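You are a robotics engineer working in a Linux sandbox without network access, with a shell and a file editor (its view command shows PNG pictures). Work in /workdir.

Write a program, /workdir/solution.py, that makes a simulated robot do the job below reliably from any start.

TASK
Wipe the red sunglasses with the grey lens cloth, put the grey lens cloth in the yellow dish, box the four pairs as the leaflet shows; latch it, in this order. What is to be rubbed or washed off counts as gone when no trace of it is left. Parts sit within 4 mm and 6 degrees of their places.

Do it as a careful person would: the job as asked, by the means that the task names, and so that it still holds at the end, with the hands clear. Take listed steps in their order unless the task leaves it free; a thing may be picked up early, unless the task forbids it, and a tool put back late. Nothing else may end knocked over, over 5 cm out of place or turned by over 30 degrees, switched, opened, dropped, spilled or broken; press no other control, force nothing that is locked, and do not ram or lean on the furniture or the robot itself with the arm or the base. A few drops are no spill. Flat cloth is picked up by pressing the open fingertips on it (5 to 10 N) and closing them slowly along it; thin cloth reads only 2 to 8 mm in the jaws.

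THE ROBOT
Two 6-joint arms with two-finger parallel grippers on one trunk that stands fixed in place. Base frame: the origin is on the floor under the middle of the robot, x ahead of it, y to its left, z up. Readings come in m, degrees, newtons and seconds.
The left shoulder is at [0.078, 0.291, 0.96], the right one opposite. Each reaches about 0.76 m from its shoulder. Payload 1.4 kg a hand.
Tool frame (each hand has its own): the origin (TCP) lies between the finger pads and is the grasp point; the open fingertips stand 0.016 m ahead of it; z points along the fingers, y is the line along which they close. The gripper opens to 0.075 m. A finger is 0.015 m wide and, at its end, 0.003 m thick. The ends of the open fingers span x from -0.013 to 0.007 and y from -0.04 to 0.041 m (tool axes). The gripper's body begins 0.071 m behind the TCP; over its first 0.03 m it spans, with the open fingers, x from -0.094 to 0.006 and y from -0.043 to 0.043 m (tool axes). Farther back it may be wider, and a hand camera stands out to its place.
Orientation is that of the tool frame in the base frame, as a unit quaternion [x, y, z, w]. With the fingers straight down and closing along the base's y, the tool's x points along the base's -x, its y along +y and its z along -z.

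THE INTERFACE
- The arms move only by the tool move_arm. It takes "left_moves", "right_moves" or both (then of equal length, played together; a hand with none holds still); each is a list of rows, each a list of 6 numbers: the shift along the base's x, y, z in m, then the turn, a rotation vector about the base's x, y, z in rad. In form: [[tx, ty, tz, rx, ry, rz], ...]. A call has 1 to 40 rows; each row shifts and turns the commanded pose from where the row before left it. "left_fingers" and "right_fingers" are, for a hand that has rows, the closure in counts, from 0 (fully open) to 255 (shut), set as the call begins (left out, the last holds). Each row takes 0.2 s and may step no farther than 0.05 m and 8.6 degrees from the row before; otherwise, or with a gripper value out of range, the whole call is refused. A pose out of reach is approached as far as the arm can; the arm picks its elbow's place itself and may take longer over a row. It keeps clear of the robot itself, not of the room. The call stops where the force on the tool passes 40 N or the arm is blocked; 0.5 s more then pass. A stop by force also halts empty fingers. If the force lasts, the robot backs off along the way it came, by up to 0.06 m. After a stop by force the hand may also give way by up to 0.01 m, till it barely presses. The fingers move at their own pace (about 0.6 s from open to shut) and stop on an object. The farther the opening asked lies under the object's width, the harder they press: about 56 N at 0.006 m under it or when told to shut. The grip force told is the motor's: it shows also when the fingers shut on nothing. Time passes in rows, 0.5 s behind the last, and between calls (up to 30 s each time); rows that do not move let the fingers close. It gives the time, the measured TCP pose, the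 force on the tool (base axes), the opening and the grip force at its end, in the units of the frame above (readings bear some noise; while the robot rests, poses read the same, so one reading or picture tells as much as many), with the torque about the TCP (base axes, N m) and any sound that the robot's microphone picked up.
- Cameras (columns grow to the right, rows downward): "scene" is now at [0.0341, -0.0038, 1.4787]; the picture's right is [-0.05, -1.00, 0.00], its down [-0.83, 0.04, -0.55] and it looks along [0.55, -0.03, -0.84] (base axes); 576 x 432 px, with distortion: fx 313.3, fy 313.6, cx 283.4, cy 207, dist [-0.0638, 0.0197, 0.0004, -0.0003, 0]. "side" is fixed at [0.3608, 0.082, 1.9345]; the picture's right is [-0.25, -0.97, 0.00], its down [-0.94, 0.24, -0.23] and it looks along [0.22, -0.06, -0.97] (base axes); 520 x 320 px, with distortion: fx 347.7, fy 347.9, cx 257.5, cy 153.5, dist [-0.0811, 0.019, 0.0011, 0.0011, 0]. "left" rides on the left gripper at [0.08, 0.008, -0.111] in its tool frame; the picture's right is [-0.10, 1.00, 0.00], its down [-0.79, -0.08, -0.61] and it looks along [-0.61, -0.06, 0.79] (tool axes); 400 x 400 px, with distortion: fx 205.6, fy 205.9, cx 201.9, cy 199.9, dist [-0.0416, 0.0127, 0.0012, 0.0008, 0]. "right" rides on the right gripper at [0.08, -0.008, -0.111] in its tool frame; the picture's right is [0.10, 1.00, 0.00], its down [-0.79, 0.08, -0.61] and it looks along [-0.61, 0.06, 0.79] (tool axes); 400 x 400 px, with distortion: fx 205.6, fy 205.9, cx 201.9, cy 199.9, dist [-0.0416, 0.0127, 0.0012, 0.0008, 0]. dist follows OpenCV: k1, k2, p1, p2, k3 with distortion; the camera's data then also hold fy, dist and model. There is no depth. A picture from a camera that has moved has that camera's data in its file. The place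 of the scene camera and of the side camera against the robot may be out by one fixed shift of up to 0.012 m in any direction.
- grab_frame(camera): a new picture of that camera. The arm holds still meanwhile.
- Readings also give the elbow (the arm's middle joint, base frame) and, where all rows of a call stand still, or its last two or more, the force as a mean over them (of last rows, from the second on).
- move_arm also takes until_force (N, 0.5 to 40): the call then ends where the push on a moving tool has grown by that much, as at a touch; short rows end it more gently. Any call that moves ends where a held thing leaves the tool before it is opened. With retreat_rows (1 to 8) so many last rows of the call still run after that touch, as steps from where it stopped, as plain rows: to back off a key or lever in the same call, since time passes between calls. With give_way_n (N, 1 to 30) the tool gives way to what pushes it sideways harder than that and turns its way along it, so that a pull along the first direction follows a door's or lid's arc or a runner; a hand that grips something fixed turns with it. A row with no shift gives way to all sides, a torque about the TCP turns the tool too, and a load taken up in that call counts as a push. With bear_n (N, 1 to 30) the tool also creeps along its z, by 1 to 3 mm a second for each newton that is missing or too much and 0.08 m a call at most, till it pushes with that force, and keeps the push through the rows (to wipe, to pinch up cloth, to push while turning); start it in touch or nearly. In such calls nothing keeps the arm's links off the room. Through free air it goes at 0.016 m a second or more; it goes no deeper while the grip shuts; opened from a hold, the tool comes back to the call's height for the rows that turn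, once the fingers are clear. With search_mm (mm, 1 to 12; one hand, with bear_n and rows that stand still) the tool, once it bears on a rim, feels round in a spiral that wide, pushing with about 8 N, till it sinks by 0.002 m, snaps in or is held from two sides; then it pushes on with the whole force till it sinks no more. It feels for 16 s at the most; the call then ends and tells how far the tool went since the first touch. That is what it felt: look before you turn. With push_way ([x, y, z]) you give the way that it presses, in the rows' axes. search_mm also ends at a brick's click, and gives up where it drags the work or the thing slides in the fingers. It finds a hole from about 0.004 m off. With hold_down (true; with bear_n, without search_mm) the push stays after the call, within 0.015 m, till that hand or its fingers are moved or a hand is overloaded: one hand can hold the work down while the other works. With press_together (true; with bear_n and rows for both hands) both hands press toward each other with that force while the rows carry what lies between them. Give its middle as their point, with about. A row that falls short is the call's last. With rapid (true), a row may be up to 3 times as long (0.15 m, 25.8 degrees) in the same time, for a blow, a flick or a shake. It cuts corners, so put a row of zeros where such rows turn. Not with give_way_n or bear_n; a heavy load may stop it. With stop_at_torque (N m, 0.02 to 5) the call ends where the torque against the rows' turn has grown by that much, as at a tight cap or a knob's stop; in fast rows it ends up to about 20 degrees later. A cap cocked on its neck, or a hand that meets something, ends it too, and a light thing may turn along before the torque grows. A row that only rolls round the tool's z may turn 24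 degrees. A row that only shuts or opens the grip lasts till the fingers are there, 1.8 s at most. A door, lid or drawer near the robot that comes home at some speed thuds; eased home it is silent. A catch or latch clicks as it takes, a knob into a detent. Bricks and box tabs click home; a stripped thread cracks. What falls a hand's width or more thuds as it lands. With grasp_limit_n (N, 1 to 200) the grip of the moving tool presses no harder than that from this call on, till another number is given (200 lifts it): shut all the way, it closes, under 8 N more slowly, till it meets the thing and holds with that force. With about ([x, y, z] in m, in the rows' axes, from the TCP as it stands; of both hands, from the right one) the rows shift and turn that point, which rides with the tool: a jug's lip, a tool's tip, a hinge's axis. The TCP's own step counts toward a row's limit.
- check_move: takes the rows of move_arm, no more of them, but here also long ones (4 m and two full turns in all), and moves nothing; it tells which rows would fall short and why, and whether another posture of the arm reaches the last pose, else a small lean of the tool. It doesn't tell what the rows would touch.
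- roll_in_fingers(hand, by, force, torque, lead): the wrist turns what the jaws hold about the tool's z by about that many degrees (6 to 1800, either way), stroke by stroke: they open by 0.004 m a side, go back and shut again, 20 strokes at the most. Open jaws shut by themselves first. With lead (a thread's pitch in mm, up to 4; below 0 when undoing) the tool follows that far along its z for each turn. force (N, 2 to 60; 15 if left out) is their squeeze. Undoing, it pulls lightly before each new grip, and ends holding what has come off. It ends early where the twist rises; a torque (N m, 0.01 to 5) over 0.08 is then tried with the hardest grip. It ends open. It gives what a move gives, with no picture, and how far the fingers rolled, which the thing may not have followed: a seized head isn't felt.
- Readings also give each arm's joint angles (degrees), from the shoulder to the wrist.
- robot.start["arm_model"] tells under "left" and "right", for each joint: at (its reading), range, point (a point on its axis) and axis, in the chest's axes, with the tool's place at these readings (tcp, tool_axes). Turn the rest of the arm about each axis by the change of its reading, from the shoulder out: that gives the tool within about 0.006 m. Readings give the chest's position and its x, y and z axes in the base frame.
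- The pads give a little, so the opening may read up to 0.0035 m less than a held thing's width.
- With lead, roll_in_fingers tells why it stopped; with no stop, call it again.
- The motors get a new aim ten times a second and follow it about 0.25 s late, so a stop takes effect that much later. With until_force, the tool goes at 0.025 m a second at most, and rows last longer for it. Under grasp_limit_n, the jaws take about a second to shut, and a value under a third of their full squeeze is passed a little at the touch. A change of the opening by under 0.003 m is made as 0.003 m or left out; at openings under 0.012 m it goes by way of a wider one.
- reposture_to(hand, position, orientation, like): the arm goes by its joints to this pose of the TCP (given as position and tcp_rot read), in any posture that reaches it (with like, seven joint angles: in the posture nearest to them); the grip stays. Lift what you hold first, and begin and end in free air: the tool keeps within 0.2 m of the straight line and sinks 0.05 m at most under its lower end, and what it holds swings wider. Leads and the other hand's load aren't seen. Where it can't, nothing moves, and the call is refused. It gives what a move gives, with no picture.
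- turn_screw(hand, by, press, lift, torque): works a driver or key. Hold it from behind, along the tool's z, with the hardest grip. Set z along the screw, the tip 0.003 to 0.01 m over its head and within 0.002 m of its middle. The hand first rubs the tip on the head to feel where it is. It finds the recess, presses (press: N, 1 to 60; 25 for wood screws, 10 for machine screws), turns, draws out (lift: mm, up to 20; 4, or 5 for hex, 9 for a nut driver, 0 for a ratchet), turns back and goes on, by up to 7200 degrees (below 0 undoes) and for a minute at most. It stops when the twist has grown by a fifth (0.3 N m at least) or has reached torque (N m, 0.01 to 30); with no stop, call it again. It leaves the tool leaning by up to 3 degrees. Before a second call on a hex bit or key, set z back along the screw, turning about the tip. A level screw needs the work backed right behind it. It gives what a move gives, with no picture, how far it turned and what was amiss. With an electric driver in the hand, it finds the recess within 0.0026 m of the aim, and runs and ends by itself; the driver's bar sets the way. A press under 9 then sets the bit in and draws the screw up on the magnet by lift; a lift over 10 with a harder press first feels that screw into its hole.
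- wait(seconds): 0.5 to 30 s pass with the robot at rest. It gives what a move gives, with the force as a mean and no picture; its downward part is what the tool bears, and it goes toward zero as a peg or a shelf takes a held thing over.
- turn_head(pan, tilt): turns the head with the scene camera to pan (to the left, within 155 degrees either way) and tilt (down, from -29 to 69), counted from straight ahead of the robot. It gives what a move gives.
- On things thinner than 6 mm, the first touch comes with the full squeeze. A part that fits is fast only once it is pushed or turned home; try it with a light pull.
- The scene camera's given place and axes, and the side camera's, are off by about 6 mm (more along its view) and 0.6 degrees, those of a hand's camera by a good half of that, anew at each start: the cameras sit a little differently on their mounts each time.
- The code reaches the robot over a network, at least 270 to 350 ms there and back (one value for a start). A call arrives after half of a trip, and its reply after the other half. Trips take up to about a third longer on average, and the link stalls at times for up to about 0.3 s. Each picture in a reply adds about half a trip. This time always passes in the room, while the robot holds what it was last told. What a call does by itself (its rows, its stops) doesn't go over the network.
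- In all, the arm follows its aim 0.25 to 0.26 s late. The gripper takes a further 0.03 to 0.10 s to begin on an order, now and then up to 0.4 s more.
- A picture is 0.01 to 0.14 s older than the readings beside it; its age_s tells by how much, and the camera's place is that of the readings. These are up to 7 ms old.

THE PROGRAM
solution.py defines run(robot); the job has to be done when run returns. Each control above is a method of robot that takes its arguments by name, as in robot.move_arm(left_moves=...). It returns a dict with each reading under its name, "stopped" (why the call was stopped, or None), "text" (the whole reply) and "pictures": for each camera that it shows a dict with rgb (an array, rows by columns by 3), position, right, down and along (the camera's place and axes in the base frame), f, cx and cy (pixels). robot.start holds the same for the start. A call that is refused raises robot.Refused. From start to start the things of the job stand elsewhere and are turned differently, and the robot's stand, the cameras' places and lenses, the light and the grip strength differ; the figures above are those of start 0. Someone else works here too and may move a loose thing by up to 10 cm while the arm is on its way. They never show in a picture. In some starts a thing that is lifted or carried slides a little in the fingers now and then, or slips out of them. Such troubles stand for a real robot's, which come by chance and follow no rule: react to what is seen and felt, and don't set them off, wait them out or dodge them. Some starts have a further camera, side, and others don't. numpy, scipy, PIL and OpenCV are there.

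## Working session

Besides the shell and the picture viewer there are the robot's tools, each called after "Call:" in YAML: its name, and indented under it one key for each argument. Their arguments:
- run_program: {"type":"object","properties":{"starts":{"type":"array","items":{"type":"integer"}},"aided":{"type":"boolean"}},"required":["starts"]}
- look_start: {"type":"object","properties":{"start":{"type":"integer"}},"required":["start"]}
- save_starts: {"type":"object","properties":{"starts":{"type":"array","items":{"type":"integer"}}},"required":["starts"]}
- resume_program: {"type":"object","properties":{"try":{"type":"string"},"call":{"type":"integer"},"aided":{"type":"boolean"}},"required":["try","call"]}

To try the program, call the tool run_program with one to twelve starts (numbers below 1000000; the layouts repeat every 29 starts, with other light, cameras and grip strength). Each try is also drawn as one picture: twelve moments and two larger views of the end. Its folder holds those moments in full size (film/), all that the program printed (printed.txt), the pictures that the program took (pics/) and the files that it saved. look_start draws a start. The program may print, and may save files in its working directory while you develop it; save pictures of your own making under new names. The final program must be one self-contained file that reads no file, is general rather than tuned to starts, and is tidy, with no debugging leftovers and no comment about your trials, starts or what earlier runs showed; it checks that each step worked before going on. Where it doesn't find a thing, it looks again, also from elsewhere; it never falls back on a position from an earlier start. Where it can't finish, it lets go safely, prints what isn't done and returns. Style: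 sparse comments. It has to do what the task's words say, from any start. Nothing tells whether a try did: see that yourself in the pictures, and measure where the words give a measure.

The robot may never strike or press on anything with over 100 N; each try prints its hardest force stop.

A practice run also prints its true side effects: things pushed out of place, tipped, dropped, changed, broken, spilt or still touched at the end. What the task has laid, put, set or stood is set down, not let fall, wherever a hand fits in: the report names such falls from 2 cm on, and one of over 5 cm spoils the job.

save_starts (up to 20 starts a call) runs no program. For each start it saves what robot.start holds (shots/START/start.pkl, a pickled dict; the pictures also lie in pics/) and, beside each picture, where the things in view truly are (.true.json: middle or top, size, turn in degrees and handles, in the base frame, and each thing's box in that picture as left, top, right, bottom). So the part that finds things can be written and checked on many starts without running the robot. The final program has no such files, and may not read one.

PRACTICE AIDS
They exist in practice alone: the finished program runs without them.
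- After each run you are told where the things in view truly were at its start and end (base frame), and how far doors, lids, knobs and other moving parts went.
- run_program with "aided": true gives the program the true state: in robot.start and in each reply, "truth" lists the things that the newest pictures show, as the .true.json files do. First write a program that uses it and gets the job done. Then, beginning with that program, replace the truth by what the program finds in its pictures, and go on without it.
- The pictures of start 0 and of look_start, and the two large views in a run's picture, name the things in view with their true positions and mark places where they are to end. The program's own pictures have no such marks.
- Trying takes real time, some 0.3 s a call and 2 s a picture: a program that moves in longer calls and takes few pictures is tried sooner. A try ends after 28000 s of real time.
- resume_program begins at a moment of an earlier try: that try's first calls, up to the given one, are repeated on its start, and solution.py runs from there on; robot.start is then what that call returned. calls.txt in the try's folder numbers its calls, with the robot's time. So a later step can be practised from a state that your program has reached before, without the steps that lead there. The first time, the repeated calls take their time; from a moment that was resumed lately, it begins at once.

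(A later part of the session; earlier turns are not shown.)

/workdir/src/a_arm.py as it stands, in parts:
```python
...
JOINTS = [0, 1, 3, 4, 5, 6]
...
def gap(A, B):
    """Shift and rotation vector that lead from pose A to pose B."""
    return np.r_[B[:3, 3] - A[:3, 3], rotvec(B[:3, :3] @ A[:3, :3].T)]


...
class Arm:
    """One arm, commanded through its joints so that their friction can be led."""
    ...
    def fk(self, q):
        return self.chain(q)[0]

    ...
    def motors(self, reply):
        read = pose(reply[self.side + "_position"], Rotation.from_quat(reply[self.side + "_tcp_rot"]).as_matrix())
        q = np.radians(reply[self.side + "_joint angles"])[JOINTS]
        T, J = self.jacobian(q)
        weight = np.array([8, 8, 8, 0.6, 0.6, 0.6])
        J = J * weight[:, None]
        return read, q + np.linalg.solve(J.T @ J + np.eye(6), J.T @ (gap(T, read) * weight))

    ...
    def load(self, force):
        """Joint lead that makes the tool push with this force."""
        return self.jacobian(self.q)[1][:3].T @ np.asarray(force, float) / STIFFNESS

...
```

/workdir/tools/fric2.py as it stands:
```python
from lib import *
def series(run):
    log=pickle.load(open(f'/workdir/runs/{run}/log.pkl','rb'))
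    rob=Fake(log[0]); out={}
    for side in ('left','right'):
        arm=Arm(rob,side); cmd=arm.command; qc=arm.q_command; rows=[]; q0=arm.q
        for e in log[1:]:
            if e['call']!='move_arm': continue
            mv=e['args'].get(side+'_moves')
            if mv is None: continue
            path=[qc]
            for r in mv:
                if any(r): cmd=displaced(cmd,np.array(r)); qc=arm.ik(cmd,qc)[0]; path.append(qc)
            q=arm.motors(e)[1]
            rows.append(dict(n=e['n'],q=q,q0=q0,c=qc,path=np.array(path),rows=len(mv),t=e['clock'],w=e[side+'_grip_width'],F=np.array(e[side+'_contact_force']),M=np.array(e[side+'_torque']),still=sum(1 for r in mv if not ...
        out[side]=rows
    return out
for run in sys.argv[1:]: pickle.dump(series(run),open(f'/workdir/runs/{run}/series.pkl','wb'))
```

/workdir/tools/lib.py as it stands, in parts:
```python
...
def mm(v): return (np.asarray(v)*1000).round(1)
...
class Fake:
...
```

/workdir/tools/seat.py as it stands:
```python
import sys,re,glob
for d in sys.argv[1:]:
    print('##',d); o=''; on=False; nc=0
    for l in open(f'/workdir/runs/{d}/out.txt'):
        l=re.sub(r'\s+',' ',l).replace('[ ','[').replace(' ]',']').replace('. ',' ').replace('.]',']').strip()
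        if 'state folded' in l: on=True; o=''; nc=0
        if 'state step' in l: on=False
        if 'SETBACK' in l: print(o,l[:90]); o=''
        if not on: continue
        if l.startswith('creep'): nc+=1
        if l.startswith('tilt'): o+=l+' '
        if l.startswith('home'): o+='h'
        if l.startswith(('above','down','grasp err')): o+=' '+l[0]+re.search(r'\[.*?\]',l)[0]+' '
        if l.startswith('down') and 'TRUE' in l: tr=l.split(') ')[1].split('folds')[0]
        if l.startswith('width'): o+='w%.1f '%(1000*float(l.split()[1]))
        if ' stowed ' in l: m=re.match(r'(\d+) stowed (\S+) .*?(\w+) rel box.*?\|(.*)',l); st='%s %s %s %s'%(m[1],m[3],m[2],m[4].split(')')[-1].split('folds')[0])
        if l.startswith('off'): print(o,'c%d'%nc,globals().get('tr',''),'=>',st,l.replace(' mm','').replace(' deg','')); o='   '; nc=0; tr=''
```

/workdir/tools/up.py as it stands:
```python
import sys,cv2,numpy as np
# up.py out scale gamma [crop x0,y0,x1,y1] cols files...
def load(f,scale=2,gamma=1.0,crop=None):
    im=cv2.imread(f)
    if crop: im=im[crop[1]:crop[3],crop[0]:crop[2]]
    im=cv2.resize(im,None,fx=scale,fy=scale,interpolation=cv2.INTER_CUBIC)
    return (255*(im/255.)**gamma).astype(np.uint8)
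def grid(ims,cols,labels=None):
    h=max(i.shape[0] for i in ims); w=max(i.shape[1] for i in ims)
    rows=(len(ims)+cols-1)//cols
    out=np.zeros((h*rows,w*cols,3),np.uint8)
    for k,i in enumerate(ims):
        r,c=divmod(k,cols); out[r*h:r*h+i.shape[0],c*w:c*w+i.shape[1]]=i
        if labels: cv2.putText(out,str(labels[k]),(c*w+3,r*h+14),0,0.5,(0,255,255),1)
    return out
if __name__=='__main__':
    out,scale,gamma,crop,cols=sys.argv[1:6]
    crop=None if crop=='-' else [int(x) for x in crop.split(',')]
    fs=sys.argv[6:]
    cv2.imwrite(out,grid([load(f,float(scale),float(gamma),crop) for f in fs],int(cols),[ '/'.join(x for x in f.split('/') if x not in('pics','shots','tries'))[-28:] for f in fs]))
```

View /tmp/f.png

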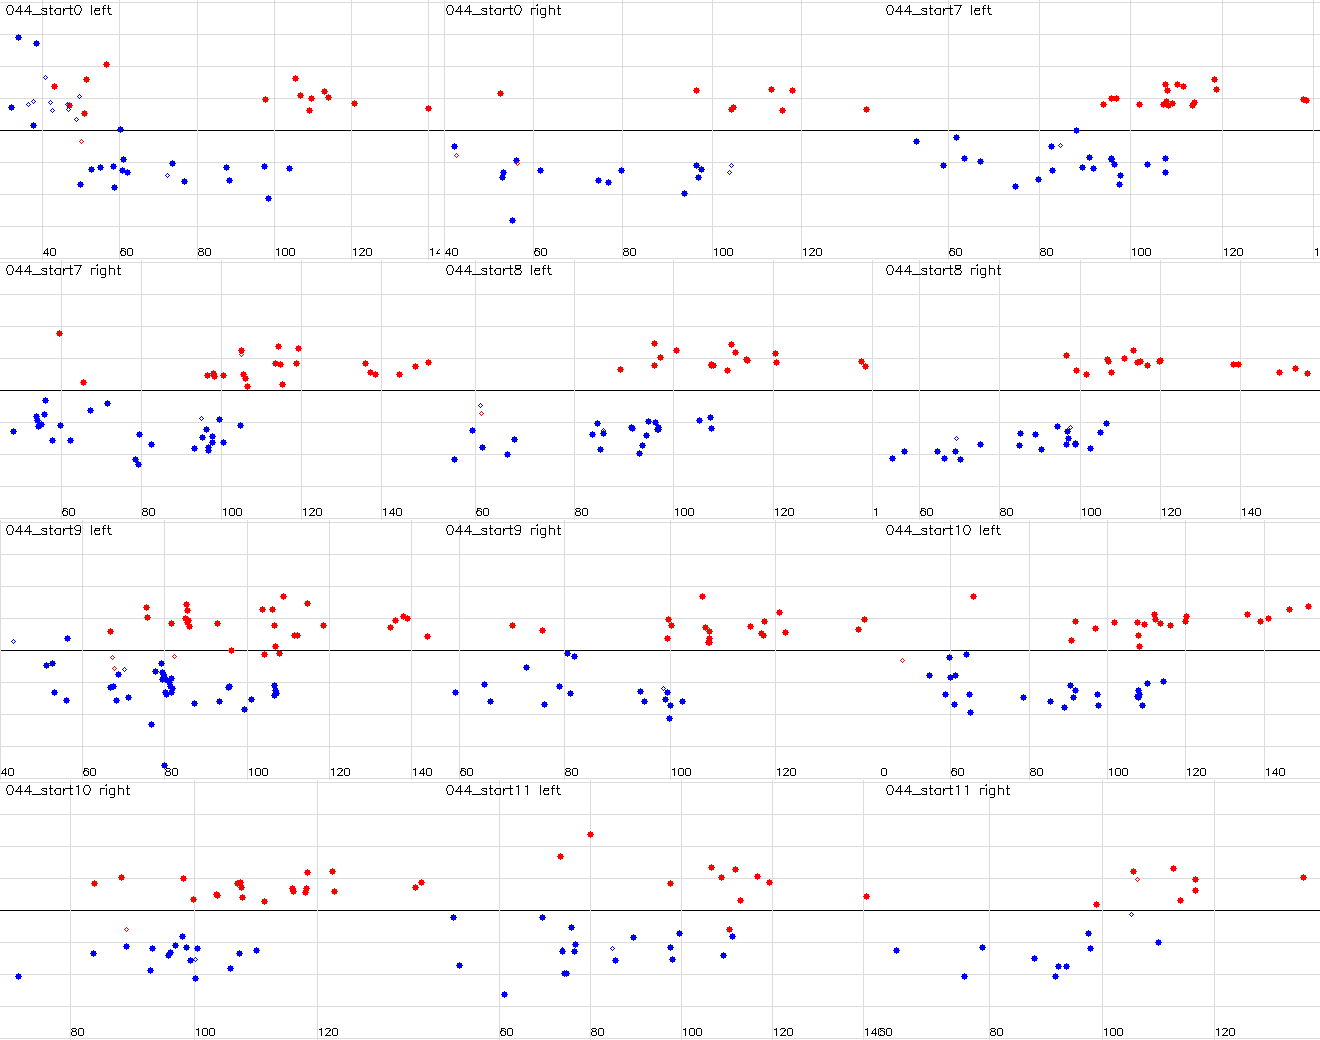

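```bash
cd /workdir/tools && cat > t.py <<'EOF'
from lib import *
run,side=sys.argv[1:3]
log=pickle.load(open(f'/workdir/runs/{run}/log.pkl','rb')); arm=Arm(Fake(log[0]),side)
S={r['n']:r for r in pickle.load(open(f'/workdir/runs/{run}/series.pkl','rb'))[side]}
last=None;k=0
np.set_printoptions(precision=2,suppress=True,linewidth=200,floatmode='fixed',sign=' ')
for e in log[1:]:
    if e['n'] not in S or e['n']<int(sys.argv[3]): continue
    raw=np.radians(e[side+'_joint angles']); read,q=arm.motors(e); r=S[e['n']]
    if last is not None and np.abs(q-last).max()<0.004: continue
    last=q;k+=1
    if k>int(sys.argv[4]): break
    print(e['n'],'r%d/%d'%(r['rows'],r['still']),np.degrees(raw).round(1).tolist(),mm(gap(arm.fk(raw[JOINTS]),read)[:3]).tolist(),'lag',np.degrees(r['c']-q),r['F'].tolist())
EOF
python3 t.py 044_start0 left 20 32
```

```text
28 r24/5 [11.7, -23.1, 0.0, 97.6, 36.0, 26.0, -17.1] [0.0, 0.2, 0.2] lag [ 0.82 -1.07  0.97 -1.53  1.11  1.15] [1.7, 1.7, 2.4]
30 r12/3 [34.3, -41.9, 0.0, 114.0, 27.3, 47.5, -25.1] [0.2, -0.1, -0.2] lag [-0.38  0.28  1.00 -1.15 -0.21  0.77] [0.5, 1.4, 1.5]
31 r12/3 [30.1, -28.5, 0.0, 120.8, 7.6, 43.4, -5.6] [0.1, 0.2, -0.3] lag [-0.59  0.91  0.82 -0.80 -0.81  0.70] [-1.7, 0.1, 2.6]
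32 r13/5 [12.1, -23.7, 0.0, 98.6, 34.7, 26.7, -15.6] [-0.0, 0.3, 0.5] lag [-0.79  0.96 -2.13  1.92 -1.36 -0.23] [-2.1, -1.8, -3.7]
34 r23/3 [25.2, 7.0, 0.0, 94.4, 2.2, 40.2, 71.0] [-0.1, -0.1, -0.2] lag [ 0.20  1.08 -1.25 -1.32  0.76  0.83] [-4.4, 2.7, -1.8]
35 r19/3 [26.6, -11.9, 0.0, 113.1, 0.1, 41.7, 32.4] [0.1, 0.2, 0.5] lag [ 0.45 -1.33  1.22 -0.33  0.83 -1.16] [3.0, -0.6, 3.2]
36 r19/5 [11.6, -23.2, 0.0, 97.5, 35.9, 26.0, -17.1] [-0.4, -0.1, 0.2] lag [-0.42 -1.16 -1.14  0.89 -0.84 -0.64] [-0.1, -2.6, -1.9]
38 r2/0 [-4.7, -15.9, 0.0, 82.0, 72.4, 14.8, -47.5] [-0.0, 0.4, -0.0] lag [-0.36  0.79 -1.70  5.83 -2.16 -4.67] [-1.6, -2.9, -4.1]
39 r24/4 [-12.4, -2.2, 0.0, 109.0, 67.8, 91.0, -14.7] [-0.0, 0.1, 0.0] lag [-0.64  0.85  0.61 -0.52  0.95  0.72] [-0.8, -1.1, 1.3]
88 r12/5 [-7.0, 40.2, 0.0, 76.7, 58.0, 91.3, -9.4] [-0.0, -0.4, -0.2] lag [ 0.45  1.54 -1.60  1.13  0.80  0.84] [-6.9, 0.1, -0.9]
90 r19/4 [-16.2, 27.5, 0.0, 105.3, 49.3, 67.5, -109.6] [-0.5, -0.3, -0.1] lag [-0.56  0.66  1.61 -1.33 -0.87 -0.69] [0.7, -0.7, 1.0]
92 r3/2 [-16.0, 29.0, 0.0, 105.5, 49.3, 68.0, -110.3] [-0.3, -0.0, -0.2] lag [-0.09  1.11  0.18 -0.19  1.00 -1.04] [-1.7, -0.7, 1.3]
93 r4/2 [-15.9, 30.7, 0.0, 109.7, 41.2, 67.9, -108.3] [-0.3, 0.1, -0.0] lag [-0.18  1.01  0.98 -0.80  0.15  0.41] [0.1, 0.6, 1.8]
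95 r8/4 [-15.8, 24.0, 0.0, 103.9, 54.0, 67.8, -108.2] [0.1, 0.3, 0.5] lag [-0.27 -2.08 -1.22  1.24  0.23  0.30] [0.0, 0.1, -4.2]
97 r25/5 [38.9, -23.5, 0.0, 139.9, -25.8, 42.1, -87.3] [0.2, -0.1, -0.3] lag [ 0.29  0.89  0.67 -1.54 -1.34 -0.99] [-0.8, 1.0, 2.5]
110 r10/0 [25.4, -13.4, 0.0, 118.8, 38.0, 42.3, -82.9] [0.2, 0.2, -0.2] lag [-0.50  0.76 -2.14  2.39  0.65 -1.12] [-4.0, 0.6, -2.6]
111 r13/5 [14.4, 30.4, 0.0, 87.5, 54.4, 66.4, -75.8] [0.0, 0.2, 0.4] lag [-0.43  0.90 -1.16  1.01  0.88  0.74] [-4.1, 0.5, -0.7]
113 r12/5 [33.1, 52.1, 0.0, 62.6, 47.4, 68.4, -57.5] [0.0, 0.7, -0.5] lag [-0.50  1.52 -1.15 -0.27 -1.11  0.27] [-1.2, 0.7, 1.2]
116 r5/2 [30.9, 57.5, 0.0, 52.7, 53.2, 66.9, -57.2] [-0.6, -0.1, -0.7] lag [-0.35  1.43 -1.24  1.07 -0.87  0.95] [-6.8, 3.9, -1.5]
117 r3/2 [31.0, 57.5, 0.0, 52.6, 53.1, 67.5, -57.2] [-0.4, -0.1, -0.4] lag [-0.01  0.95 -0.64 -1.52  0.98  0.05] [-6.9, 3.3, 0.3]
119 r3/2 [31.1, 57.5, 0.0, 52.6, 52.8, 67.5, -57.2] [0.2, 0.0, -0.1] lag [-0.06  0.95 -0.59 -1.04  0.18  0.04] [-4.1, 2.3, 0.1]
121 r4/2 [31.0, 60.8, 0.0, 52.2, 51.3, 66.8, -57.2] [-0.3, -0.1, 0.1] lag [ 0.01  1.42 -0.22 -0.97 -0.94  0.03] [-4.9, 2.6, 0.8]
123 r3/2 [31.1, 60.7, 0.0, 52.2, 51.4, 67.3, -56.8] [-0.2, 0.2, -0.2] lag [-0.06  1.00 -0.24 -0.23  0.81  0.64] [-1.8, 1.0, 0.3]
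124 r3/2 [31.1, 60.7, 0.0, 52.2, 51.4, 67.3, -57.4] [-0.2, 0.3, -0.3] lag [-0.06  0.98 -0.23 -0.18  0.09 -0.95] [-6.6, 2.4, 0.0]
125 r3/2 [31.1, 60.7, 0.0, 52.2, 51.4, 67.3, -57.1] [-0.3, -0.2, -0.2] lag [-0.10  0.99 -0.23 -0.17  0.09  0.80] [-3.9, 2.6, 0.3]
129 r3/2 [31.1, 60.7, 0.0, 52.2, 51.4, 67.3, -56.8] [-0.3, 0.2, -0.4] lag [-0.06  0.98 -0.25 -0.18  0.10  0.93] [-7.4, 4.0, 0.4]
146 r3/2 [31.1, 61.2, 0.0, 52.2, 51.3, 66.8, -57.5] [-0.5, -0.3, 0.0] lag [-0.11  1.67 -0.22 -0.07 -1.14 -1.38] [-6.3, 3.0, 2.1]
147 r4/2 [31.2, 60.6, 0.0, 52.2, 51.5, 67.2, -56.4] [-0.5, -0.4, 0.0] lag [-0.22 -3.06 -0.22 -0.27  0.88  0.59] [3.7, -1.8, -3.1]
149 r3/2 [31.3, 60.4, 0.0, 52.3, 51.4, 67.1, -56.7] [-0.1, 0.0, -0.1] lag [-0.19 -2.08 -0.32 -0.07  0.13 -1.25] [5.1, -2.0, -1.4]
150 r3/2 [31.3, 60.4, 0.0, 52.2, 52.3, 67.1, -57.8] [-0.4, 0.1, -0.8] lag [-0.17 -2.13 -0.25  1.16  0.16 -0.99] [2.7, -1.7, -1.6]
151 r3/2 [31.3, 60.4, 0.0, 52.2, 51.7, 67.1, -57.8] [-0.4, 0.4, -0.6] lag [-0.15 -2.11 -0.26 -0.76  0.13 -0.43] [3.4, -1.4, -1.5]
152 r3/2 [31.3, 60.5, 0.0, 52.2, 51.8, 67.1, -57.5] [0.0, 0.0, 0.2] lag [-0.15 -2.15 -0.21 -0.19  0.12  0.98] [-0.5, -0.2, -1.9]
```

```bash
cd /workdir/tools && python3 t.py 044_start0 left 156 34 | sed -E 's/\] \[[^]]*\] lag/] lag/'; grep -E "^[0-9]+ scene" ../runs/044_start0/out.txt | awk '$1>110 && $1<230' | cut -c1-130 | head -30
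```

```text
156 r3/2 [31.2, 60.5, 0.0, 52.2, 51.8, 67.1, -58.0] lag [-0.06 -2.15 -0.20 -0.19  0.14  1.08] [-0.5, 0.3, -1.9]
172 r3/2 [31.1, 61.2, 0.0, 52.2, 51.1, 67.0, -57.4] lag [ 0.01  1.65 -0.25 -0.67  0.23  0.83] [-3.9, 2.9, 1.0]
173 r3/2 [31.1, 60.8, 0.0, 50.4, 54.2, 67.1, -58.3] lag [ 0.01 -3.37  1.54 -0.92  0.11 -0.70] [-1.0, -0.8, -3.0]
175 r3/2 [31.1, 61.8, 0.0, 50.4, 53.2, 66.5, -57.5] lag [ 0.03  1.46  0.25 -0.86 -0.93  0.64] [-2.6, 0.8, 1.2]
176 r3/2 [31.2, 60.4, 0.0, 50.6, 53.4, 67.1, -57.5] lag [-0.13 -2.10  0.08 -0.29  0.60  0.05] [6.2, -2.0, -0.9]
177 r3/2 [31.1, 61.8, 0.0, 50.5, 53.2, 66.5, -58.6] lag [ 0.01  1.32  0.13 -0.03 -1.10 -0.93] [-4.8, 3.1, 0.6]
178 r3/2 [31.2, 60.8, 0.0, 50.5, 53.4, 66.6, -58.2] lag [-0.04 -2.55  0.12 -0.23 -0.55  0.83] [4.5, -2.7, -1.8]
179 r3/2 [31.0, 61.5, 0.0, 50.7, 53.2, 66.5, -59.0] lag [ 0.12  1.69 -0.03  0.05 -0.46 -0.78] [-3.0, 1.4, 0.5]
181 r3/2 [31.0, 61.4, 0.0, 50.7, 52.8, 67.1, -57.6] lag [-0.04  0.98 -0.04 -0.80  0.66  0.75] [-1.2, 0.9, 0.8]
183 r3/2 [30.9, 61.5, 0.0, 50.6, 52.8, 66.4, -57.5] lag [-0.00  0.92  0.05 -0.16 -0.77  0.12] [-4.1, 1.8, -0.1]
184 r3/2 [31.0, 61.4, 0.0, 50.7, 52.8, 67.0, -57.1] lag [-0.07  0.94 -0.05 -0.12  0.83  0.66] [-0.5, 0.6, 0.8]
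185 r3/2 [31.0, 61.5, 0.0, 50.6, 52.8, 67.0, -58.0] lag [-0.05  0.93  0.04 -0.19  0.08 -0.72] [-3.8, 1.3, -0.1]
187 r3/2 [31.0, 61.4, 0.0, 50.6, 52.8, 67.0, -57.2] lag [-0.06  0.94  0.01 -0.15  0.08  1.01] [-2.2, 1.1, 0.9]
198 r3/2 [31.0, 62.0, 0.0, 50.6, 52.7, 66.4, -58.3] lag [-0.05  1.64  0.04 -0.08 -1.06 -1.03] [-3.4, 1.0, 0.7]
199 r4/2 [31.0, 61.0, 0.0, 50.6, 52.9, 67.1, -57.4] lag [-0.09 -2.76  0.05 -0.24  0.66  1.09] [3.4, -1.4, -2.2]
201 r3/2 [30.9, 61.8, 0.0, 50.6, 52.8, 66.3, -57.4] lag [ 0.01  1.36  0.05 -0.06 -0.75  0.05] [-4.3, 1.2, 0.3]
202 r3/2 [31.0, 61.5, 0.0, 49.6, 53.0, 66.9, -56.9] lag [-0.09 -3.25  1.04 -0.27  0.85  0.55] [-1.8, 1.2, -2.2]
203 r4/2 [31.0, 62.1, 0.0, 49.6, 54.3, 66.9, -58.4] lag [-0.07  1.50  0.24  1.25  0.10 -0.64] [-4.8, 2.5, 0.5]
204 r3/2 [31.0, 62.4, 0.0, 49.4, 54.1, 67.0, -57.6] lag [-0.06  0.63  0.42 -1.26 -0.01  0.67] [-3.6, 3.2, 0.6]
205 r3/2 [31.1, 61.8, 0.0, 49.5, 54.2, 67.0, -58.3] lag [-0.15 -3.01  0.18 -0.21  0.01 -0.92] [5.0, -2.6, -1.6]
207 r3/2 [31.0, 61.8, 0.0, 49.5, 54.1, 66.4, -58.3] lag [-0.11 -2.29  0.16 -0.10 -1.09 -0.44] [3.1, -2.0, -1.1]
209 r3/2 [31.0, 61.8, 0.0, 49.4, 54.2, 66.7, -58.3] lag [-0.08 -2.32  0.24 -0.20  0.75 -0.42] [1.3, -0.6, -1.7]
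224 r3/2 [31.0, 62.1, 0.0, 50.0, 52.7, 66.6, -57.4] lag [-0.07  2.05 -0.36  0.12  0.17  0.67] [2.1, -0.1, 1.7]
225 r4/4 [31.0, 62.7, 0.0, 50.0, 52.7, 66.6, -57.5] lag [-0.06  1.52 -0.36  0.10  0.18  0.75] [-3.4, 2.3, 1.6]
226 r6/2 [30.1, 59.5, 0.0, 49.6, 55.3, 66.7, -57.5] lag [-0.32 -2.95  0.03  0.04  0.09  0.98] [0.0, 0.3, -2.6]
227 r2/0 [30.8, 54.1, 0.0, 47.3, 61.3, 66.7, -56.7] lag [ 0.61 -3.06  1.16  0.45  0.10  0.97] [0.9, 0.1, -1.4]
228 r15/5 [36.4, 48.7, 0.0, 58.6, 46.4, 98.0, 18.2] lag [ 0.52  1.85 -1.80  1.50  1.12  1.17] [-6.8, 4.3, -2.7]
230 r18/4 [31.5, 57.5, 0.0, 49.9, 55.5, 67.2, -57.1] lag [-0.34  1.67 -1.71 -0.93 -0.80 -0.40] [-6.4, 3.3, -0.7]
232 r4/2 [31.6, 59.8, 0.0, 49.6, 54.6, 67.7, -56.9] lag [-0.01  1.39 -0.58 -1.17  1.03  1.02] [-5.7, 2.0, 0.4]
233 r3/2 [31.6, 59.3, 0.0, 49.5, 54.7, 68.0, -57.0] lag [ 0.02 -2.93 -0.51 -0.28  0.87  0.24] [-0.2, 0.4, -1.9]
234 r3/2 [31.6, 59.3, 0.0, 48.7, 54.7, 67.9, -57.0] lag [ 0.03 -2.26  0.32 -0.15  0.25  0.24] [-3.1, 0.9, -1.2]
235 r4/2 [31.6, 60.2, 0.0, 48.7, 56.0, 68.1, -57.0] lag [ 0.03  1.62  0.22  0.62  0.95  0.26] [-2.9, 1.6, 0.6]
236 r3/2 [31.7, 60.1, 0.0, 48.7, 55.4, 68.1, -57.0] lag [-0.07  0.98  0.26 -1.06  0.18  0.21] [-1.4, 0.7, 0.4]
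238 r3/2 [31.6, 60.1, 0.0, 48.7, 55.4, 67.1, -57.0] lag [-0.02  1.00  0.22 -0.18 -0.89  0.20] [-5.7, 2.1, -0.6]
112 scene 166/0.76 box 132/183 surprise [ 0.1 -0.7  0.1] [-0.   0.  -0.1] box [0.4777 0.0041 0.7544 0.0171]
114 scene 185/0.78 box 165/216 surprise [-7.3 -4.7  0.4] [-0.1  0.  -0.5] box [0.4774 0.0047 0.7546 0.017 ]
115 scene 184/0.78 box 164/216 surprise [-0.2 -0.1  0. ] [-0.  -0.  -0.1] box [0.4773 0.0046 0.7546 0.0162]
120 scene 206/0.86 box 184/216 surprise [-0.3 -1.8 -0.1] [-0.   0.1 -0.2] box [0.4772 0.0045 0.7546 0.0157]
122 scene 161/0.77 box 150/197 surprise [-0.2  0.2  0.2] [-0.1  0.1  0. ] box [0.4772 0.0045 0.7546 0.0156]
128 scene 158/0.79 box 148/189 surprise [0.5 0.1 0.1] [-0.  0.  0.] box [0.4772 0.0045 0.7546 0.0155]
134 scene 156/0.78 box 146/189 surprise [ 0.1 -0.1  0. ] [0. 0. 0.] box [0.4772 0.0045 0.7546 0.0157]
140 scene 165/0.82 box 155/189 surprise [-0. -0. -0.] [-0.  0. -0.] box [0.4772 0.0045 0.7546 0.0157]
148 scene 160/0.80 box 150/189 surprise [1.  0.1 0.6] [-0. -0.  0.] box [0.4772 0.0045 0.7546 0.0158]
154 scene 162/0.80 box 153/192 surprise [-0.5  0.7 -0.9] [-0.   0.  -0.1] box [0.4772 0.0045 0.7546 0.0157]
160 scene 158/0.79 box 148/190 surprise [-0.  -0.  -0.7] [-0.1  0.   0.1] box [0.4773 0.0044 0.7547 0.0154]
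166 scene 162/0.81 box 152/190 surprise [ 0.  -0.1 -0.6] [-0.  0.  0.] box [0.4773 0.0044 0.7547 0.0151]
174 scene 169/0.80 box 159/202 surprise [ 1.3  1.  -0.6] [-0.   0.   0.2] box [0.4773 0.0044 0.7546 0.015 ]
180 scene 159/0.77 box 150/197 surprise [-2.  -1.5 -0. ] [ 0.   0.1 -0.2] box [0.4772 0.0044 0.7546 0.015 ]
186 scene 166/0.80 box 156/197 surprise [ 0.3 -0.  -0.2] [ 0.  0. -0.] box [0.4772 0.0044 0.7546 0.0151]
192 scene 165/0.79 box 156/199 surprise [-0.   0.  -0.1] [0. 0. 0.] box [0.4772 0.0044 0.7546 0.0152]
200 scene 161/0.77 box 150/198 surprise [-0.1 -0.2 -0.4] [-0.  0. -0.] box [0.4772 0.0043 0.7546 0.0151]
206 scene 162/0.79 box 153/197 surprise [ 0.6  1.  -0.4] [0.  0.1 0. ] box [0.4771 0.0043 0.7546 0.0149]
212 scene 161/0.79 box 152/195 surprise [-0.  -0.1 -0.4] [0. 0. 0.] box [0.4772 0.0043 0.7546 0.0148]
218 scene 159/0.78 box 150/195 surprise [ 0.  -0.  -0.3] [-0.   0.  -0.1] box [0.4772 0.0043 0.7546 0.0148]
229 scene 204/0.79 box 173/226 surprise [5.3 3.6 0.5] [0.  0.1 0.2] box [0.4771 0.0038 0.7549 0.013 ]
```

```bash
cd /workdir/tools && ls -d ../runs/04[0-3]*; python3 fric2.py $(cd ../runs; ls -d 042* 043*) ; cat > fric4.py <<'EOF'
import pickle,numpy as np,glob
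np.set_printoptions(precision=2,suppress=True,linewidth=200,floatmode='fixed',sign=' ')
for j in range(6):
    D=[]
    for f in glob.glob('/workdir/runs/04[234]*/series.pkl'):
        S=pickle.load(open(f,'rb'))
        for side in S:
            ev=[]
            for r in S[side]:
                if np.degrees(r['q'][1])<25: continue
                if r['still']<2 or len(r['path'])<2: continue
                p=np.degrees(r['path'][:,j]); d=np.degrees(r['q'][j]-r['q0'][j])
                s=np.sign(p[-1]-p[-2]); k=len(p)-1
                while k>0 and (p[k]-p[k-1])*s>=0: k-=1
                if not(abs(p[-1]-p[k])>4.5 or (k==0 and d*s>0.2)): continue
                ev.append((r['n'],s,abs(d),np.degrees(r['c'][j]-r['q'][j]),r['q'],np.degrees(np.abs(r['q']-r['q0']).max())))
            m={s:np.median([e[3] for e in ev if e[1]==s]+[np.nan][:0]) if any(e[1]==s for e in ev) else 0 for s in (-1,1)}
            for a,b in zip(ev,ev[1:]):
                if np.degrees(np.abs(a[4]-b[4]).max())<6: D.append((a[1],b[1],a[2],b[2],a[3]-m[a[1]],b[3]-m[b[1]],b[3],a[5]))
    D=np.array(D); print('J',j+1,len(D))
    for name,sel in (('same',D[:,0]==D[:,1]),('opp',D[:,0]!=D[:,1])):
        for nm,s2 in (('after big',D[:,7]>6),('after small',D[:,7]<=6)):
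            for n3,s3 in (('short',D[:,3]<1),('long',D[:,3]>=1)):
                X=D[sel&s2&s3]
                if len(X)>7: k=(X[:,4]@X[:,5])/(X[:,4]@X[:,4]); print('   %s %s %s n=%d gain %.2f sd %.2f -> %.2f'%(name,nm,n3,len(X),k,np.sqrt(np.mean(X[:,5]**2)),np.sqrt(np.mean((X[:,5]-k*X[:,4])**2))),end=';')
        print()
    for s in (-1,1): print('   dir',s,[ '%.1f-%.1f: %.2f±%.2f(%d)'%(a,b,X[:,6].mean(),X[:,6].std(),len(X)) for a,b in ((.2,.4),(.4,.8),(.8,1.5),(1.5,6)) for X in [D[(D[:,1]==s)&(D[:,3]>=a)&(D[:,3]<b)]] if len(X)>2])
EOF
python3 fric4.py
```

```text
../runs/040_start0
../runs/040_start10
../runs/040_start11
../runs/040_start12
../runs/040_start3
../runs/040_start4
../runs/040_start5
../runs/040_start6
../runs/041_start0
../runs/042_start0
../runs/042_start10
../runs/042_start3
../runs/042_start5
../runs/043_start0
J 1 96
   same after big short n=12 gain 0.15 sd 0.23 -> 0.23;   same after small short n=20 gain 0.92 sd 0.42 -> 0.15;   same after small long n=8 gain 0.31 sd 0.12 -> 0.11;
   opp after big long n=8 gain -0.24 sd 0.12 -> 0.12;   opp after small short n=36 gain 0.63 sd 0.36 -> 0.31;
   dir -1 ['0.2-0.4: -0.56±0.52(34)', '0.4-0.8: -0.82±0.13(6)', '0.8-1.5: -0.45±0.14(8)', '1.5-6.0: -0.71±0.26(9)']
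   dir 1 ['0.2-0.4: -0.05±0.38(10)', '0.4-0.8: 0.24±0.39(11)', '0.8-1.5: 0.38±0.19(9)', '1.5-6.0: 0.01±0.29(8)']
J 2 348
   same after big short n=19 gain 0.17 sd 0.21 -> 0.19;   same after big long n=52 gain 0.31 sd 0.36 -> 0.34;   same after small short n=50 gain 0.48 sd 0.21 -> 0.18;   same after small long n=54 gain 0.43 sd 0.26 -> 0.22;
   opp after big short n=11 gain 0.23 sd 0.50 -> 0.49;   opp after small short n=86 gain -0.06 sd 0.36 -> 0.36;   opp after small long n=72 gain 0.09 sd 0.40 -> 0.40;
   dir -1 ['0.2-0.4: -2.55±0.55(34)', '0.4-0.8: -2.10±0.89(21)', '0.8-1.5: -1.89±0.83(11)', '1.5-6.0: -1.72±0.69(52)']
   dir 1 ['0.2-0.4: 1.61±0.66(42)', '0.4-0.8: 1.81±0.92(41)', '0.8-1.5: 1.67±0.92(45)', '1.5-6.0: 1.57±0.80(97)']
J 3 85
   same after big long n=12 gain 0.99 sd 0.69 -> 0.42;   same after small short n=12 gain 0.66 sd 0.98 -> 0.52;   same after small long n=18 gain 1.27 sd 1.15 -> 0.71;
   opp after big long n=14 gain 0.33 sd 0.46 -> 0.42;   opp after small short n=10 gain -0.11 sd 1.27 -> 1.27;
   dir -1 ['0.2-0.4: -1.41±2.74(10)', '0.4-0.8: -0.32±2.33(6)', '0.8-1.5: -0.40±2.29(6)', '1.5-6.0: -2.97±3.28(11)']
   dir 1 ['0.2-0.4: -1.01±1.22(8)', '0.4-0.8: -0.96±1.06(5)', '0.8-1.5: -1.76±1.94(3)', '1.5-6.0: -0.41±2.21(34)']
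J 4 405
   same after big short n=22 gain -0.06 sd 0.30 -> 0.30;   same after big long n=44 gain 0.64 sd 0.54 -> 0.49;   same after small short n=42 gain 0.24 sd 0.33 -> 0.32;   same after small long n=82 gain 0.09 sd 0.46 -> 0.46;
   opp after big short n=13 gain -0.90 sd 0.71 -> 0.64;   opp after big long n=15 gain 0.48 sd 0.59 -> 0.56;   opp after small short n=95 gain 0.39 sd 0.46 -> 0.41;   opp after small long n=92 gain -0.16 sd 0.45 -> 0.44;
   dir -1 ['0.2-0.4: -1.32±0.48(23)', '0.4-0.8: -1.15±0.56(61)', '0.8-1.5: -1.03±0.41(62)', '1.5-6.0: -0.99±0.78(97)']
   dir 1 ['0.2-0.4: 0.77±1.11(15)', '0.4-0.8: 1.47±0.54(31)', '0.8-1.5: 1.26±0.35(44)', '1.5-6.0: 1.12±0.77(63)']
J 5 266
   same after big short n=12 gain 0.15 sd 0.17 -> 0.17;   same after small short n=51 gain 0.70 sd 0.40 -> 0.24;
   opp after big short n=12 gain 1.88 sd 0.51 -> 0.47;   opp after big long n=9 gain 0.29 sd 0.17 -> 0.14;   opp after small short n=156 gain 0.74 sd 0.41 -> 0.27;   opp after small long n=20 gain 0.82 sd 0.28 -> 0.25;
   dir -1 ['0.2-0.4: -0.78±0.85(34)', '0.4-0.8: -1.05±0.19(51)', '0.8-1.5: -1.07±0.20(20)', '1.5-6.0: -1.04±0.23(8)']
   dir 1 ['0.2-0.4: 1.24±0.65(60)', '0.4-0.8: 0.98±0.49(65)', '0.8-1.5: 0.98±0.42(20)', '1.5-6.0: 0.79±0.29(7)']
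J 6 421
   same after big short n=16 gain 0.21 sd 0.16 -> 0.16;   same after big long n=9 gain 0.93 sd 0.22 -> 0.16;   same after small short n=95 gain 0.33 sd 0.18 -> 0.17;   same after small long n=9 gain 0.10 sd 0.24 -> 0.24;
   opp after big short n=18 gain 0.23 sd 0.21 -> 0.20;   opp after big long n=11 gain 0.65 sd 0.24 -> 0.19;   opp after small short n=195 gain -0.10 sd 0.20 -> 0.20;   opp after small long n=68 gain 0.11 sd 0.19 -> 0.19;
   dir -1 ['0.2-0.4: -0.98±0.23(27)', '0.4-0.8: -0.95±0.28(85)', '0.8-1.5: -0.87±0.25(79)', '1.5-6.0: -0.76±0.18(18)']
   dir 1 ['0.2-0.4: 0.80±0.21(56)', '0.4-0.8: 0.73±0.25(108)', '0.8-1.5: 0.75±0.22(38)', '1.5-6.0: 0.62±0.28(9)']
```

```bash
cd /workdir && cat src/e_pair.py; python3 tools/seat.py 044_start0 044_start11 044_start8 | cut -c1-260
```

```text
def tube(points, thick, tall):
    """Rows of middle, half span, half thickness and half height along a bent rod."""
    points = np.array(points, float)
    ones = np.ones(len(points) - 1)
    return np.c_[(points[1:] + points[:-1]) / 2, np.diff(points, axis=0) / 2, thick * ones, tall * ones] / 1000


def rim_line(shape, count=28):
    y0, z0, wide, high, square, skew, taper, flatten = shape["rim"]
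    angle = np.linspace(0, 2 * np.pi, count + 1)
    c, s = np.cos(angle), np.sin(angle)
    r = (np.abs(c) ** (square + flatten * s) + np.abs(s) ** (square + flatten * s)) ** (-1 / (square + flatten * s))
    y, z = y0 + (wide + taper * r * s) * r * c + skew * r * s, z0 + high * r * s
    front, slope, bow, lean = shape["wrap"]
    return np.c_[front + slope * y / 50 + bow * (y / 50) ** 2 + lean * r * s, y, z]


def frame_tubes(shape, folds):
    """The front and both temples; folds are the angles of the temple on the -y and the +y side."""
    rim, (thick, brow) = rim_line(shape), shape["gauge"]
    gauge = thick + brow * np.clip((rim[1:, 2] + rim[:-1, 2] - 50) / 34, 0, 1)
    x, low, high, bar = shape["bridge"]
    rows = [tube(np.linspace([x, -7, z], [x, 7, z], 4), bar, bar) for z in (low, high)]
    rows += [tube(rim * [1, s, 1], gauge, gauge) for s in (-1, 1)]
    hinge, bend, tip = np.reshape(shape["temple"], (3, 3))
    line = np.r_[np.linspace([4, 0, 0], bend, 17), np.linspace(bend, tip, 7)[1:]]
    for s, fold in zip((-1, 1), folds):
        rows.append(tube((hinge + line @ rot(-UP * fold).T) * [1, s, 1], np.r_[[1.1] * 16, [1.7] * 6], np.linspace(2.9, 1.8, 22)))
    return np.concatenate(rows)


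def outline(tubes, T, tone):
    """The two edges that each tube shows to a camera in whose frame the tubes have the pose T."""
    along, size = unit(tubes[:, 3:6]), tubes[:, [6, 6, 7]]
    across = unit(np.cross(along, tubes[:, :3] - inv(T)[:3, 3]))
    out, tones = size * unit(size * across), np.tile(tone, (len(tubes), 1))
    return moved(T, np.r_[np.c_[tubes[:, :3] + out, along, -across, tones], np.c_[tubes[:, :3] - out, along, across, tones]])


def uncovered(view, edges, tubes, T):
    """Which edges have none of the tubes right beside them in the picture."""
    at = view.project(edges[:, :3])
    probe = at - 1.5 * unit(view.project(edges[:, :3] + 0.001 * edges[:, 6:9]) - at)
    a, b = (view.project(apply(T, tubes[:, :3] + s * tubes[:, 3:6])) for s in (-1, 1))
    sides = view.project(outline(tubes, T, UP)[:, :3]).reshape(2, -1, 2)
    way = probe[:, None] - a
    s = np.clip((way * (b - a)).sum(-1) / (((b - a) ** 2).sum(-1) + 1e-9), 0, 1)
    distance = np.linalg.norm(way - s[..., None] * (b - a), axis=-1)
    return (distance > np.linalg.norm(sides[0] - sides[1], axis=1) / 2).all(1)


def stain(view, colour, size=31):
    """Where the picture is of this colour against its surroundings."""
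    around = cv2.medianBlur(view.rgb.astype(np.uint8), size)
    level = np.log(view.rgb + 8) - np.log(around + 8.0)
    chroma = level[..., [0, 2]] - level[..., 1:2]
    if colour == "white":
        return (level.min(-1) > 0.1) & (level[..., 1] > 0.2) & (np.abs(chroma).max(-1) < 0.25)
    a, b = HUES[colour]
    return chroma @ [a, b] - 2 * np.abs(chroma @ [-b, a]) > 0.12


def scan(view, marks, centre, spans, step=0.008):
    """The level pose (x, y, z, yaw) near centre that lays coloured marks best on their colours, and its mean miss."""
    maps = {c: cv2.distanceTransform((~stain(view, c)).astype(np.uint8), cv2.DIST_L2, 3) for c in marks}
    T = inv(view.pose).astype(np.float32)

    def mesh(spans, step):
        axes = [np.arange(-span, span + 1e-6, pace) for span, pace in zip(spans, (step, step, 10 * step))]
        return np.stack(np.meshgrid(axes[0], axes[1], [0], axes[2]), -1).reshape(-1, 4)

    def misses(poses, cap):
        total = []
        for colour, points in marks.items():
            spot = np.exp(1j * poses[:, 3:]) * (points[:, 0] + 1j * points[:, 1])
            world = np.stack([spot.real, spot.imag, 0 * spot.real + points[:, 2]], -1) + poses[:, None, :3]
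            pixels = view.project(world.astype(np.float32) @ T[:3, :3].T + T[:3, 3])
            total.append(np.where(sample(view.free, pixels) > 0.99, np.minimum(sample(maps[colour], pixels) / cap, 1), 0.6))
        return np.concatenate(total, axis=1).mean(1)

    poses = np.array([centre])
    for spans, step, cap in ((spans, step, 8), ((step, step, 10 * step), step / 4, 3)):
        poses = (poses[:6, None] + mesh(spans, step)).reshape(-1, 4)
        cost = np.concatenate([misses(poses[i:i + 4000], cap) for i in range(0, len(poses), 4000)])
        poses = poses[np.argsort(cost)]
    return poses[0], cost.min()


def box_marks():
    return {colour: np.array([[x + 0.007, y, BOX_FLOOR] for y in np.linspace(-0.036, 0.036, 5)]
                             + [[x + dx, y, BOX_TOP] for dx in (-0.01, 0.01) for y in (-0.085, 0.085)])
            for colour, x in SLOTS.items()}


def dish_middle(view, height):
    """The middle of the yellow dish, if all of it shows."""
    r, g, b = np.moveaxis(view.rgb + 8, -1, 0)
    yellow = cv2.morphologyEx(((g > 1.7 * b) & (g > 0.8 * r) & (g < 1.1 * r)).astype(np.uint8), cv2.MORPH_OPEN, np.ones((3, 3)))
    for contour in sorted(cv2.findContours(yellow, cv2.RETR_EXTERNAL, cv2.CHAIN_APPROX_NONE)[0], key=cv2.contourArea)[::-1]:
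        points = view.on_plane(contour[:, 0], height + 0.012)[:, :2].astype(np.float32)
        middle, size, _ = cv2.minAreaRect(points)
        if np.allclose(sorted(size), [0.16, 0.19], atol=0.03) and cv2.contourArea(points) > 0.02:
            return np.r_[middle, height]


def clasp_is_shut(view, box):
    def model(x):
        return moved(inv(view.pose) @ box @ shift(*x[:3]), clasp_edges(x[3]))

    fit = Fit(view, model, np.zeros(4), np.diag([0.0007, 0.002, 0.0007, 0.1]) ** 2, (6, 4, 3, 2))
    view.fit = fit; fit.edges = model(fit.x)  #D
    return fit.count >= 14 and fit.x[3] < np.radians(4)


def lens_points(y, z):
    return np.stack([-0.009 + 0.012 * np.abs(y) + 1.68 * y * y, y, z], -1)


def lens_map():
    """Points over the red pair's front, a millimetre apart, and which of them lie well inside the rims."""
    y, z = np.meshgrid(np.arange(-75, 76), np.arange(46))
    inside = np.zeros(y.shape, np.uint8)
    for s in (-1, 1):
        cv2.fillPoly(inside, [np.round(rim_line(SHAPES["red"])[:, 1:] * [s, 1] + [75, 0]).astype(np.int32)], 1)
    return lens_points(y / 1000, z / 1000), ndimage.distance_transform_edt(inside) > 4.5


# Spreads of a pair's shift, turn and two folds about a guess.
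LYING = [0.004, 0.004, 0.0005, 0.003, 0.003, 0.04, 0.03, 0.03]
SEATED = [0.003, 0.003, 0.001, 0.01, 0.08, 0.04, 0.03, 0.03]
SEIZED = [0.002, 0.002, 0.002, 0.04, 0.06, 0.03, 0.03, 0.03]
HELD = [0.0005, 0.002, 0.002, 0.05, 0.006, 0.01, 0.03, 0.03]
OFFERED = [0.004, 0.004, 0.004, 0.045, 0.045, 0.045, 0.1, 0.1]
LOOSE = [0.006, 0.008, 0.005, 0.15, 0.1, 0.1, 0.1, 0.1]


class Pair:
    """A pair of sunglasses: where it stands or how it is held, and how far its temples are folded."""

    def __init__(self, colour):
        self.colour, self.shape = colour, SHAPES[colour]
        self.pose, self.home, self.in_hand, self.boxed_by, self.folds = None, None, None, None, np.zeros(2)
        self.bridge = np.array([self.shape["bridge"][0], 0, self.shape["bridge"][2]]) / 1000
        self.opening = -2 * self.bridge[0]

    def tubes(self):
        return frame_tubes(self.shape, self.folds)

    def swung(self, T):
        """A turn about the bridge."""
        return pose(self.bridge) @ T @ pose(-self.bridge)

    def grasp(self, side, pitch, height=0.003):
        return hand(self.bridge + [0, side * 0.006, height], -side * 90, pitch)

    def locate(self, view, guess, spreads, box=None, folds=None):
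        """The fit near the guess or, failing that, farther off; None if the pair doesn't show there."""
        best = None
        for wide, margin in ((spreads, 1), (np.maximum(spreads, LOOSE), 1.2)):
            for angles in [self.folds] if folds is None else folds:
                fit = self.fit(view, guess, angles, wide, box)
                fit.tries = 1 + (margin > 1)  #D
                if best is None or fit.count > margin * best.count:
                    best = fit
                view.fit = best  #D
                if best.share > 0.58 and best.count >= 25:
                    return best
        return best if best.share > 0.43 and best.count >= 25 else None

    def fit(self, view, guess, folds, spreads, box):
        """Fits the pose, as a nudge about the bridge, and both folds."""
        mean, cov, tone = np.r_[np.zeros(6), folds], np.diag(spreads) ** 2, TONES[self.colour]

        def place(x):
            return guess @ self.swung(nudge(x))

        def model(x):
            return outline(frame_tubes(self.shape, x[6:]), inv(view.pose) @ place(x), tone)

        def visible(x):
            edges = model(x)
            clear = uncovered(view, edges, frame_tubes(self.shape, x[6:]), inv(view.pose) @ place(x))
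            if box is not None:
                T = inv(box) @ view.pose
                clear &= in_sight(apply(T, edges[:, :3]), T[:3, 3], BOX_WALLS)
            return clear

        fit = Fit(view, model, mean, cov, (6, 4, 3, 2), likeliest(view, model, mean, cov, visible(mean)), visible)
        fit.pose, fit.folds = place(fit.x), fit.x[6:]
        fit.edges = model(fit.x)  #D
        return fit
## 044_start0
tilt 14 hhh d[0.6 0.3 2.8]  c6 [57 2 30] yaw 0.0 tilt 14  => 57 green 74/0.57  [64 2 29] yaw 0.0 tilt 0  off [3.1 1.9 0.5] [0.1 -1.5 -0.3]
   hh g[-2.3 -0.4 -5.1] w3.2 hh d[1.3 -0.7 1.5] h d[1.5 -0 3.6] h d[0.9 -0.7 1.7]  c17 [57 1 30] yaw 0.0 tilt 12  => 86 green 73/0.58  [62 1 29] yaw 0.0 tilt 0  off [1 0.9 0.5] [0.1 -1.3 -0.6]
tilt 0 hhhhhh d[-3.7 -1.9 1.1] hhhh d[-2.7 -1.9 0.9] hhhh d[-4.9 -2.2 1.3] hhhh d[-2.6 -3 2.3]  c93 [11 -4 31] yaw -1.0 tilt 1  => 229 orange 116/0.83  [13 -5 28] yaw 2.0 tilt 0  off [-1.3 -5.6 0.1] [-0.3 0.6 1.9]
   hhhh g[1.4 -0.7 9.4] w14.3  SETBACK 256 the bridge of the orange pair wasn't caught ['line 1336, in box_pair', 'line 1
 c21  => 265 orange 125/0.83  [17 -9 28] yaw 2.0 tilt 0  off [3.5 -9 0.5] [-0.2 -0.2 1.5]
   hhhh g[-1.4 -0.3 8.5] w11.9  SETBACK 287 the bridge of the orange pair wasn't caught ['line 1336, in box_pair', 'line 1
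 c16  => 296 orange 123/0.80  [18 -14 28] yaw 2.0 tilt 0  off [4.2 -13.5 0.8] [-0.2 -0.4 1.8]
   hhhh g[2.6 1.9 4.3] w0.0  SETBACK 324 the bridge of the orange pair wasn't caught ['line 1336, in box_pair', 'line 1
 c21  => 333 orange 109/0.68  [29 -14 28] yaw 3.0 tilt 0  off [14.6 -13.3 1.8] [-0.3 -1.5 2]
    SETBACK 333 the left hand can't reach [0.49 -0.01 0.87] ['line 1336, in box_pair', 'line 1
## 044_start11
tilt 12 hhh d[-0.3 0.9 1.3]  c5 [57 0 30] yaw -1.0 tilt 13  => 56 green 87/0.71  [62 -1 29] yaw -1.0 tilt 0  off [0.5 -0.7 0.2] [0.1 0.2 -1.3]
tilt 0 hhh d[0.5 -0.9 1.8]  c8 [15 -1 30] yaw 0.0 tilt 3  => 100 orange 126/0.84  [17 -1 28] yaw 0.0 tilt 0  off [2.7 -0.4 0.6] [-0.1 0 -0.3]
   hh g[-3.4 2.1 7.4] w11.5  SETBACK 107 the bridge of the orange pair wasn't caught ['line 1336, in box_pair', 'line 1
 c3  => 116 orange 130/0.75  [9 3 26] yaw 0.0 tilt 37  off [-7.5 3.7 1.7] [0.6 -32.8 -0.2]
   hh g[-1.9 -1.1 5.5] w0.0  SETBACK 123 the bridge of the orange pair wasn't caught ['line 1336, in box_pair', 'line 1
 c2  => 132 orange 122/0.70  [9 3 26] yaw 0.0 tilt 37  off [-7.5 2.2 1.9] [0.6 -33.1 -0.3]
   hh g[0.7 -0.2 5.5] w0.0  SETBACK 143 the bridge of the orange pair wasn't caught ['line 1336, in box_pair', 'line 1
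 c6  => 152 orange 128/0.76  [9 2 26] yaw 0.0 tilt 37  off [-7.4 4 2] [0.6 -34.2 -0.1]
   hh g[-1.4 -0.7 5.4] w0.0  SETBACK 159 the bridge of the orange pair wasn't caught ['line 1336, in box_pair', 'line 1
## 044_start8
tilt 11 hhh d[0.1 0 1]  c6 [56 -1 31] yaw 0.0 tilt 12  => 57 green 83/0.67  [61 0 29] yaw 0.0 tilt 0  off [-0.3 -0.3 0.2] [0.1 -0.1 -0.5]
tilt 0 hhhhh d[-0.4 0.1 -0.9]  c12 [13 -1 29] yaw 0.0 tilt 2  => 106 orange 121/0.89  [15 -1 28] yaw -1.0 tilt 0  off [0.6 -0.5 0.3] [-0.1 0.5 -1.4]
tilt 0 hhhh d[-1.4 -1.1 -1.3] h d[-0.1 -0.4 0.5]  c9 [-31 0 32] yaw 0.0 tilt 2  => 152 white 111/0.78  [-30 -1 29] yaw -1.0 tilt 0  off [0.2 -0.5 0.2] [0.1 0.4 -1.3]
tilt 0 hhhh d[0.9 -0.7 2.5]  c6 [-76 0 34] yaw -1.0 tilt 2  => 194 red 113/0.72  [-73 1 29] yaw 0.0 tilt 0  off [2.4 1.3 1.1] [-0.1 -0.5 -0.4]
   hh g[0.1 0.8 -0.5] w2.8 h d[1.6 -1.1 2.5] hh d[-0.5 0.7 1.3]  c11 [-77 0 30] yaw -1.0 tilt 1  => 216 red 113/0.78  [-77 0 29] yaw -1.0 tilt 0  off [-0.8 -0.1 0.9] [-0 -0.7 -0.6]
```

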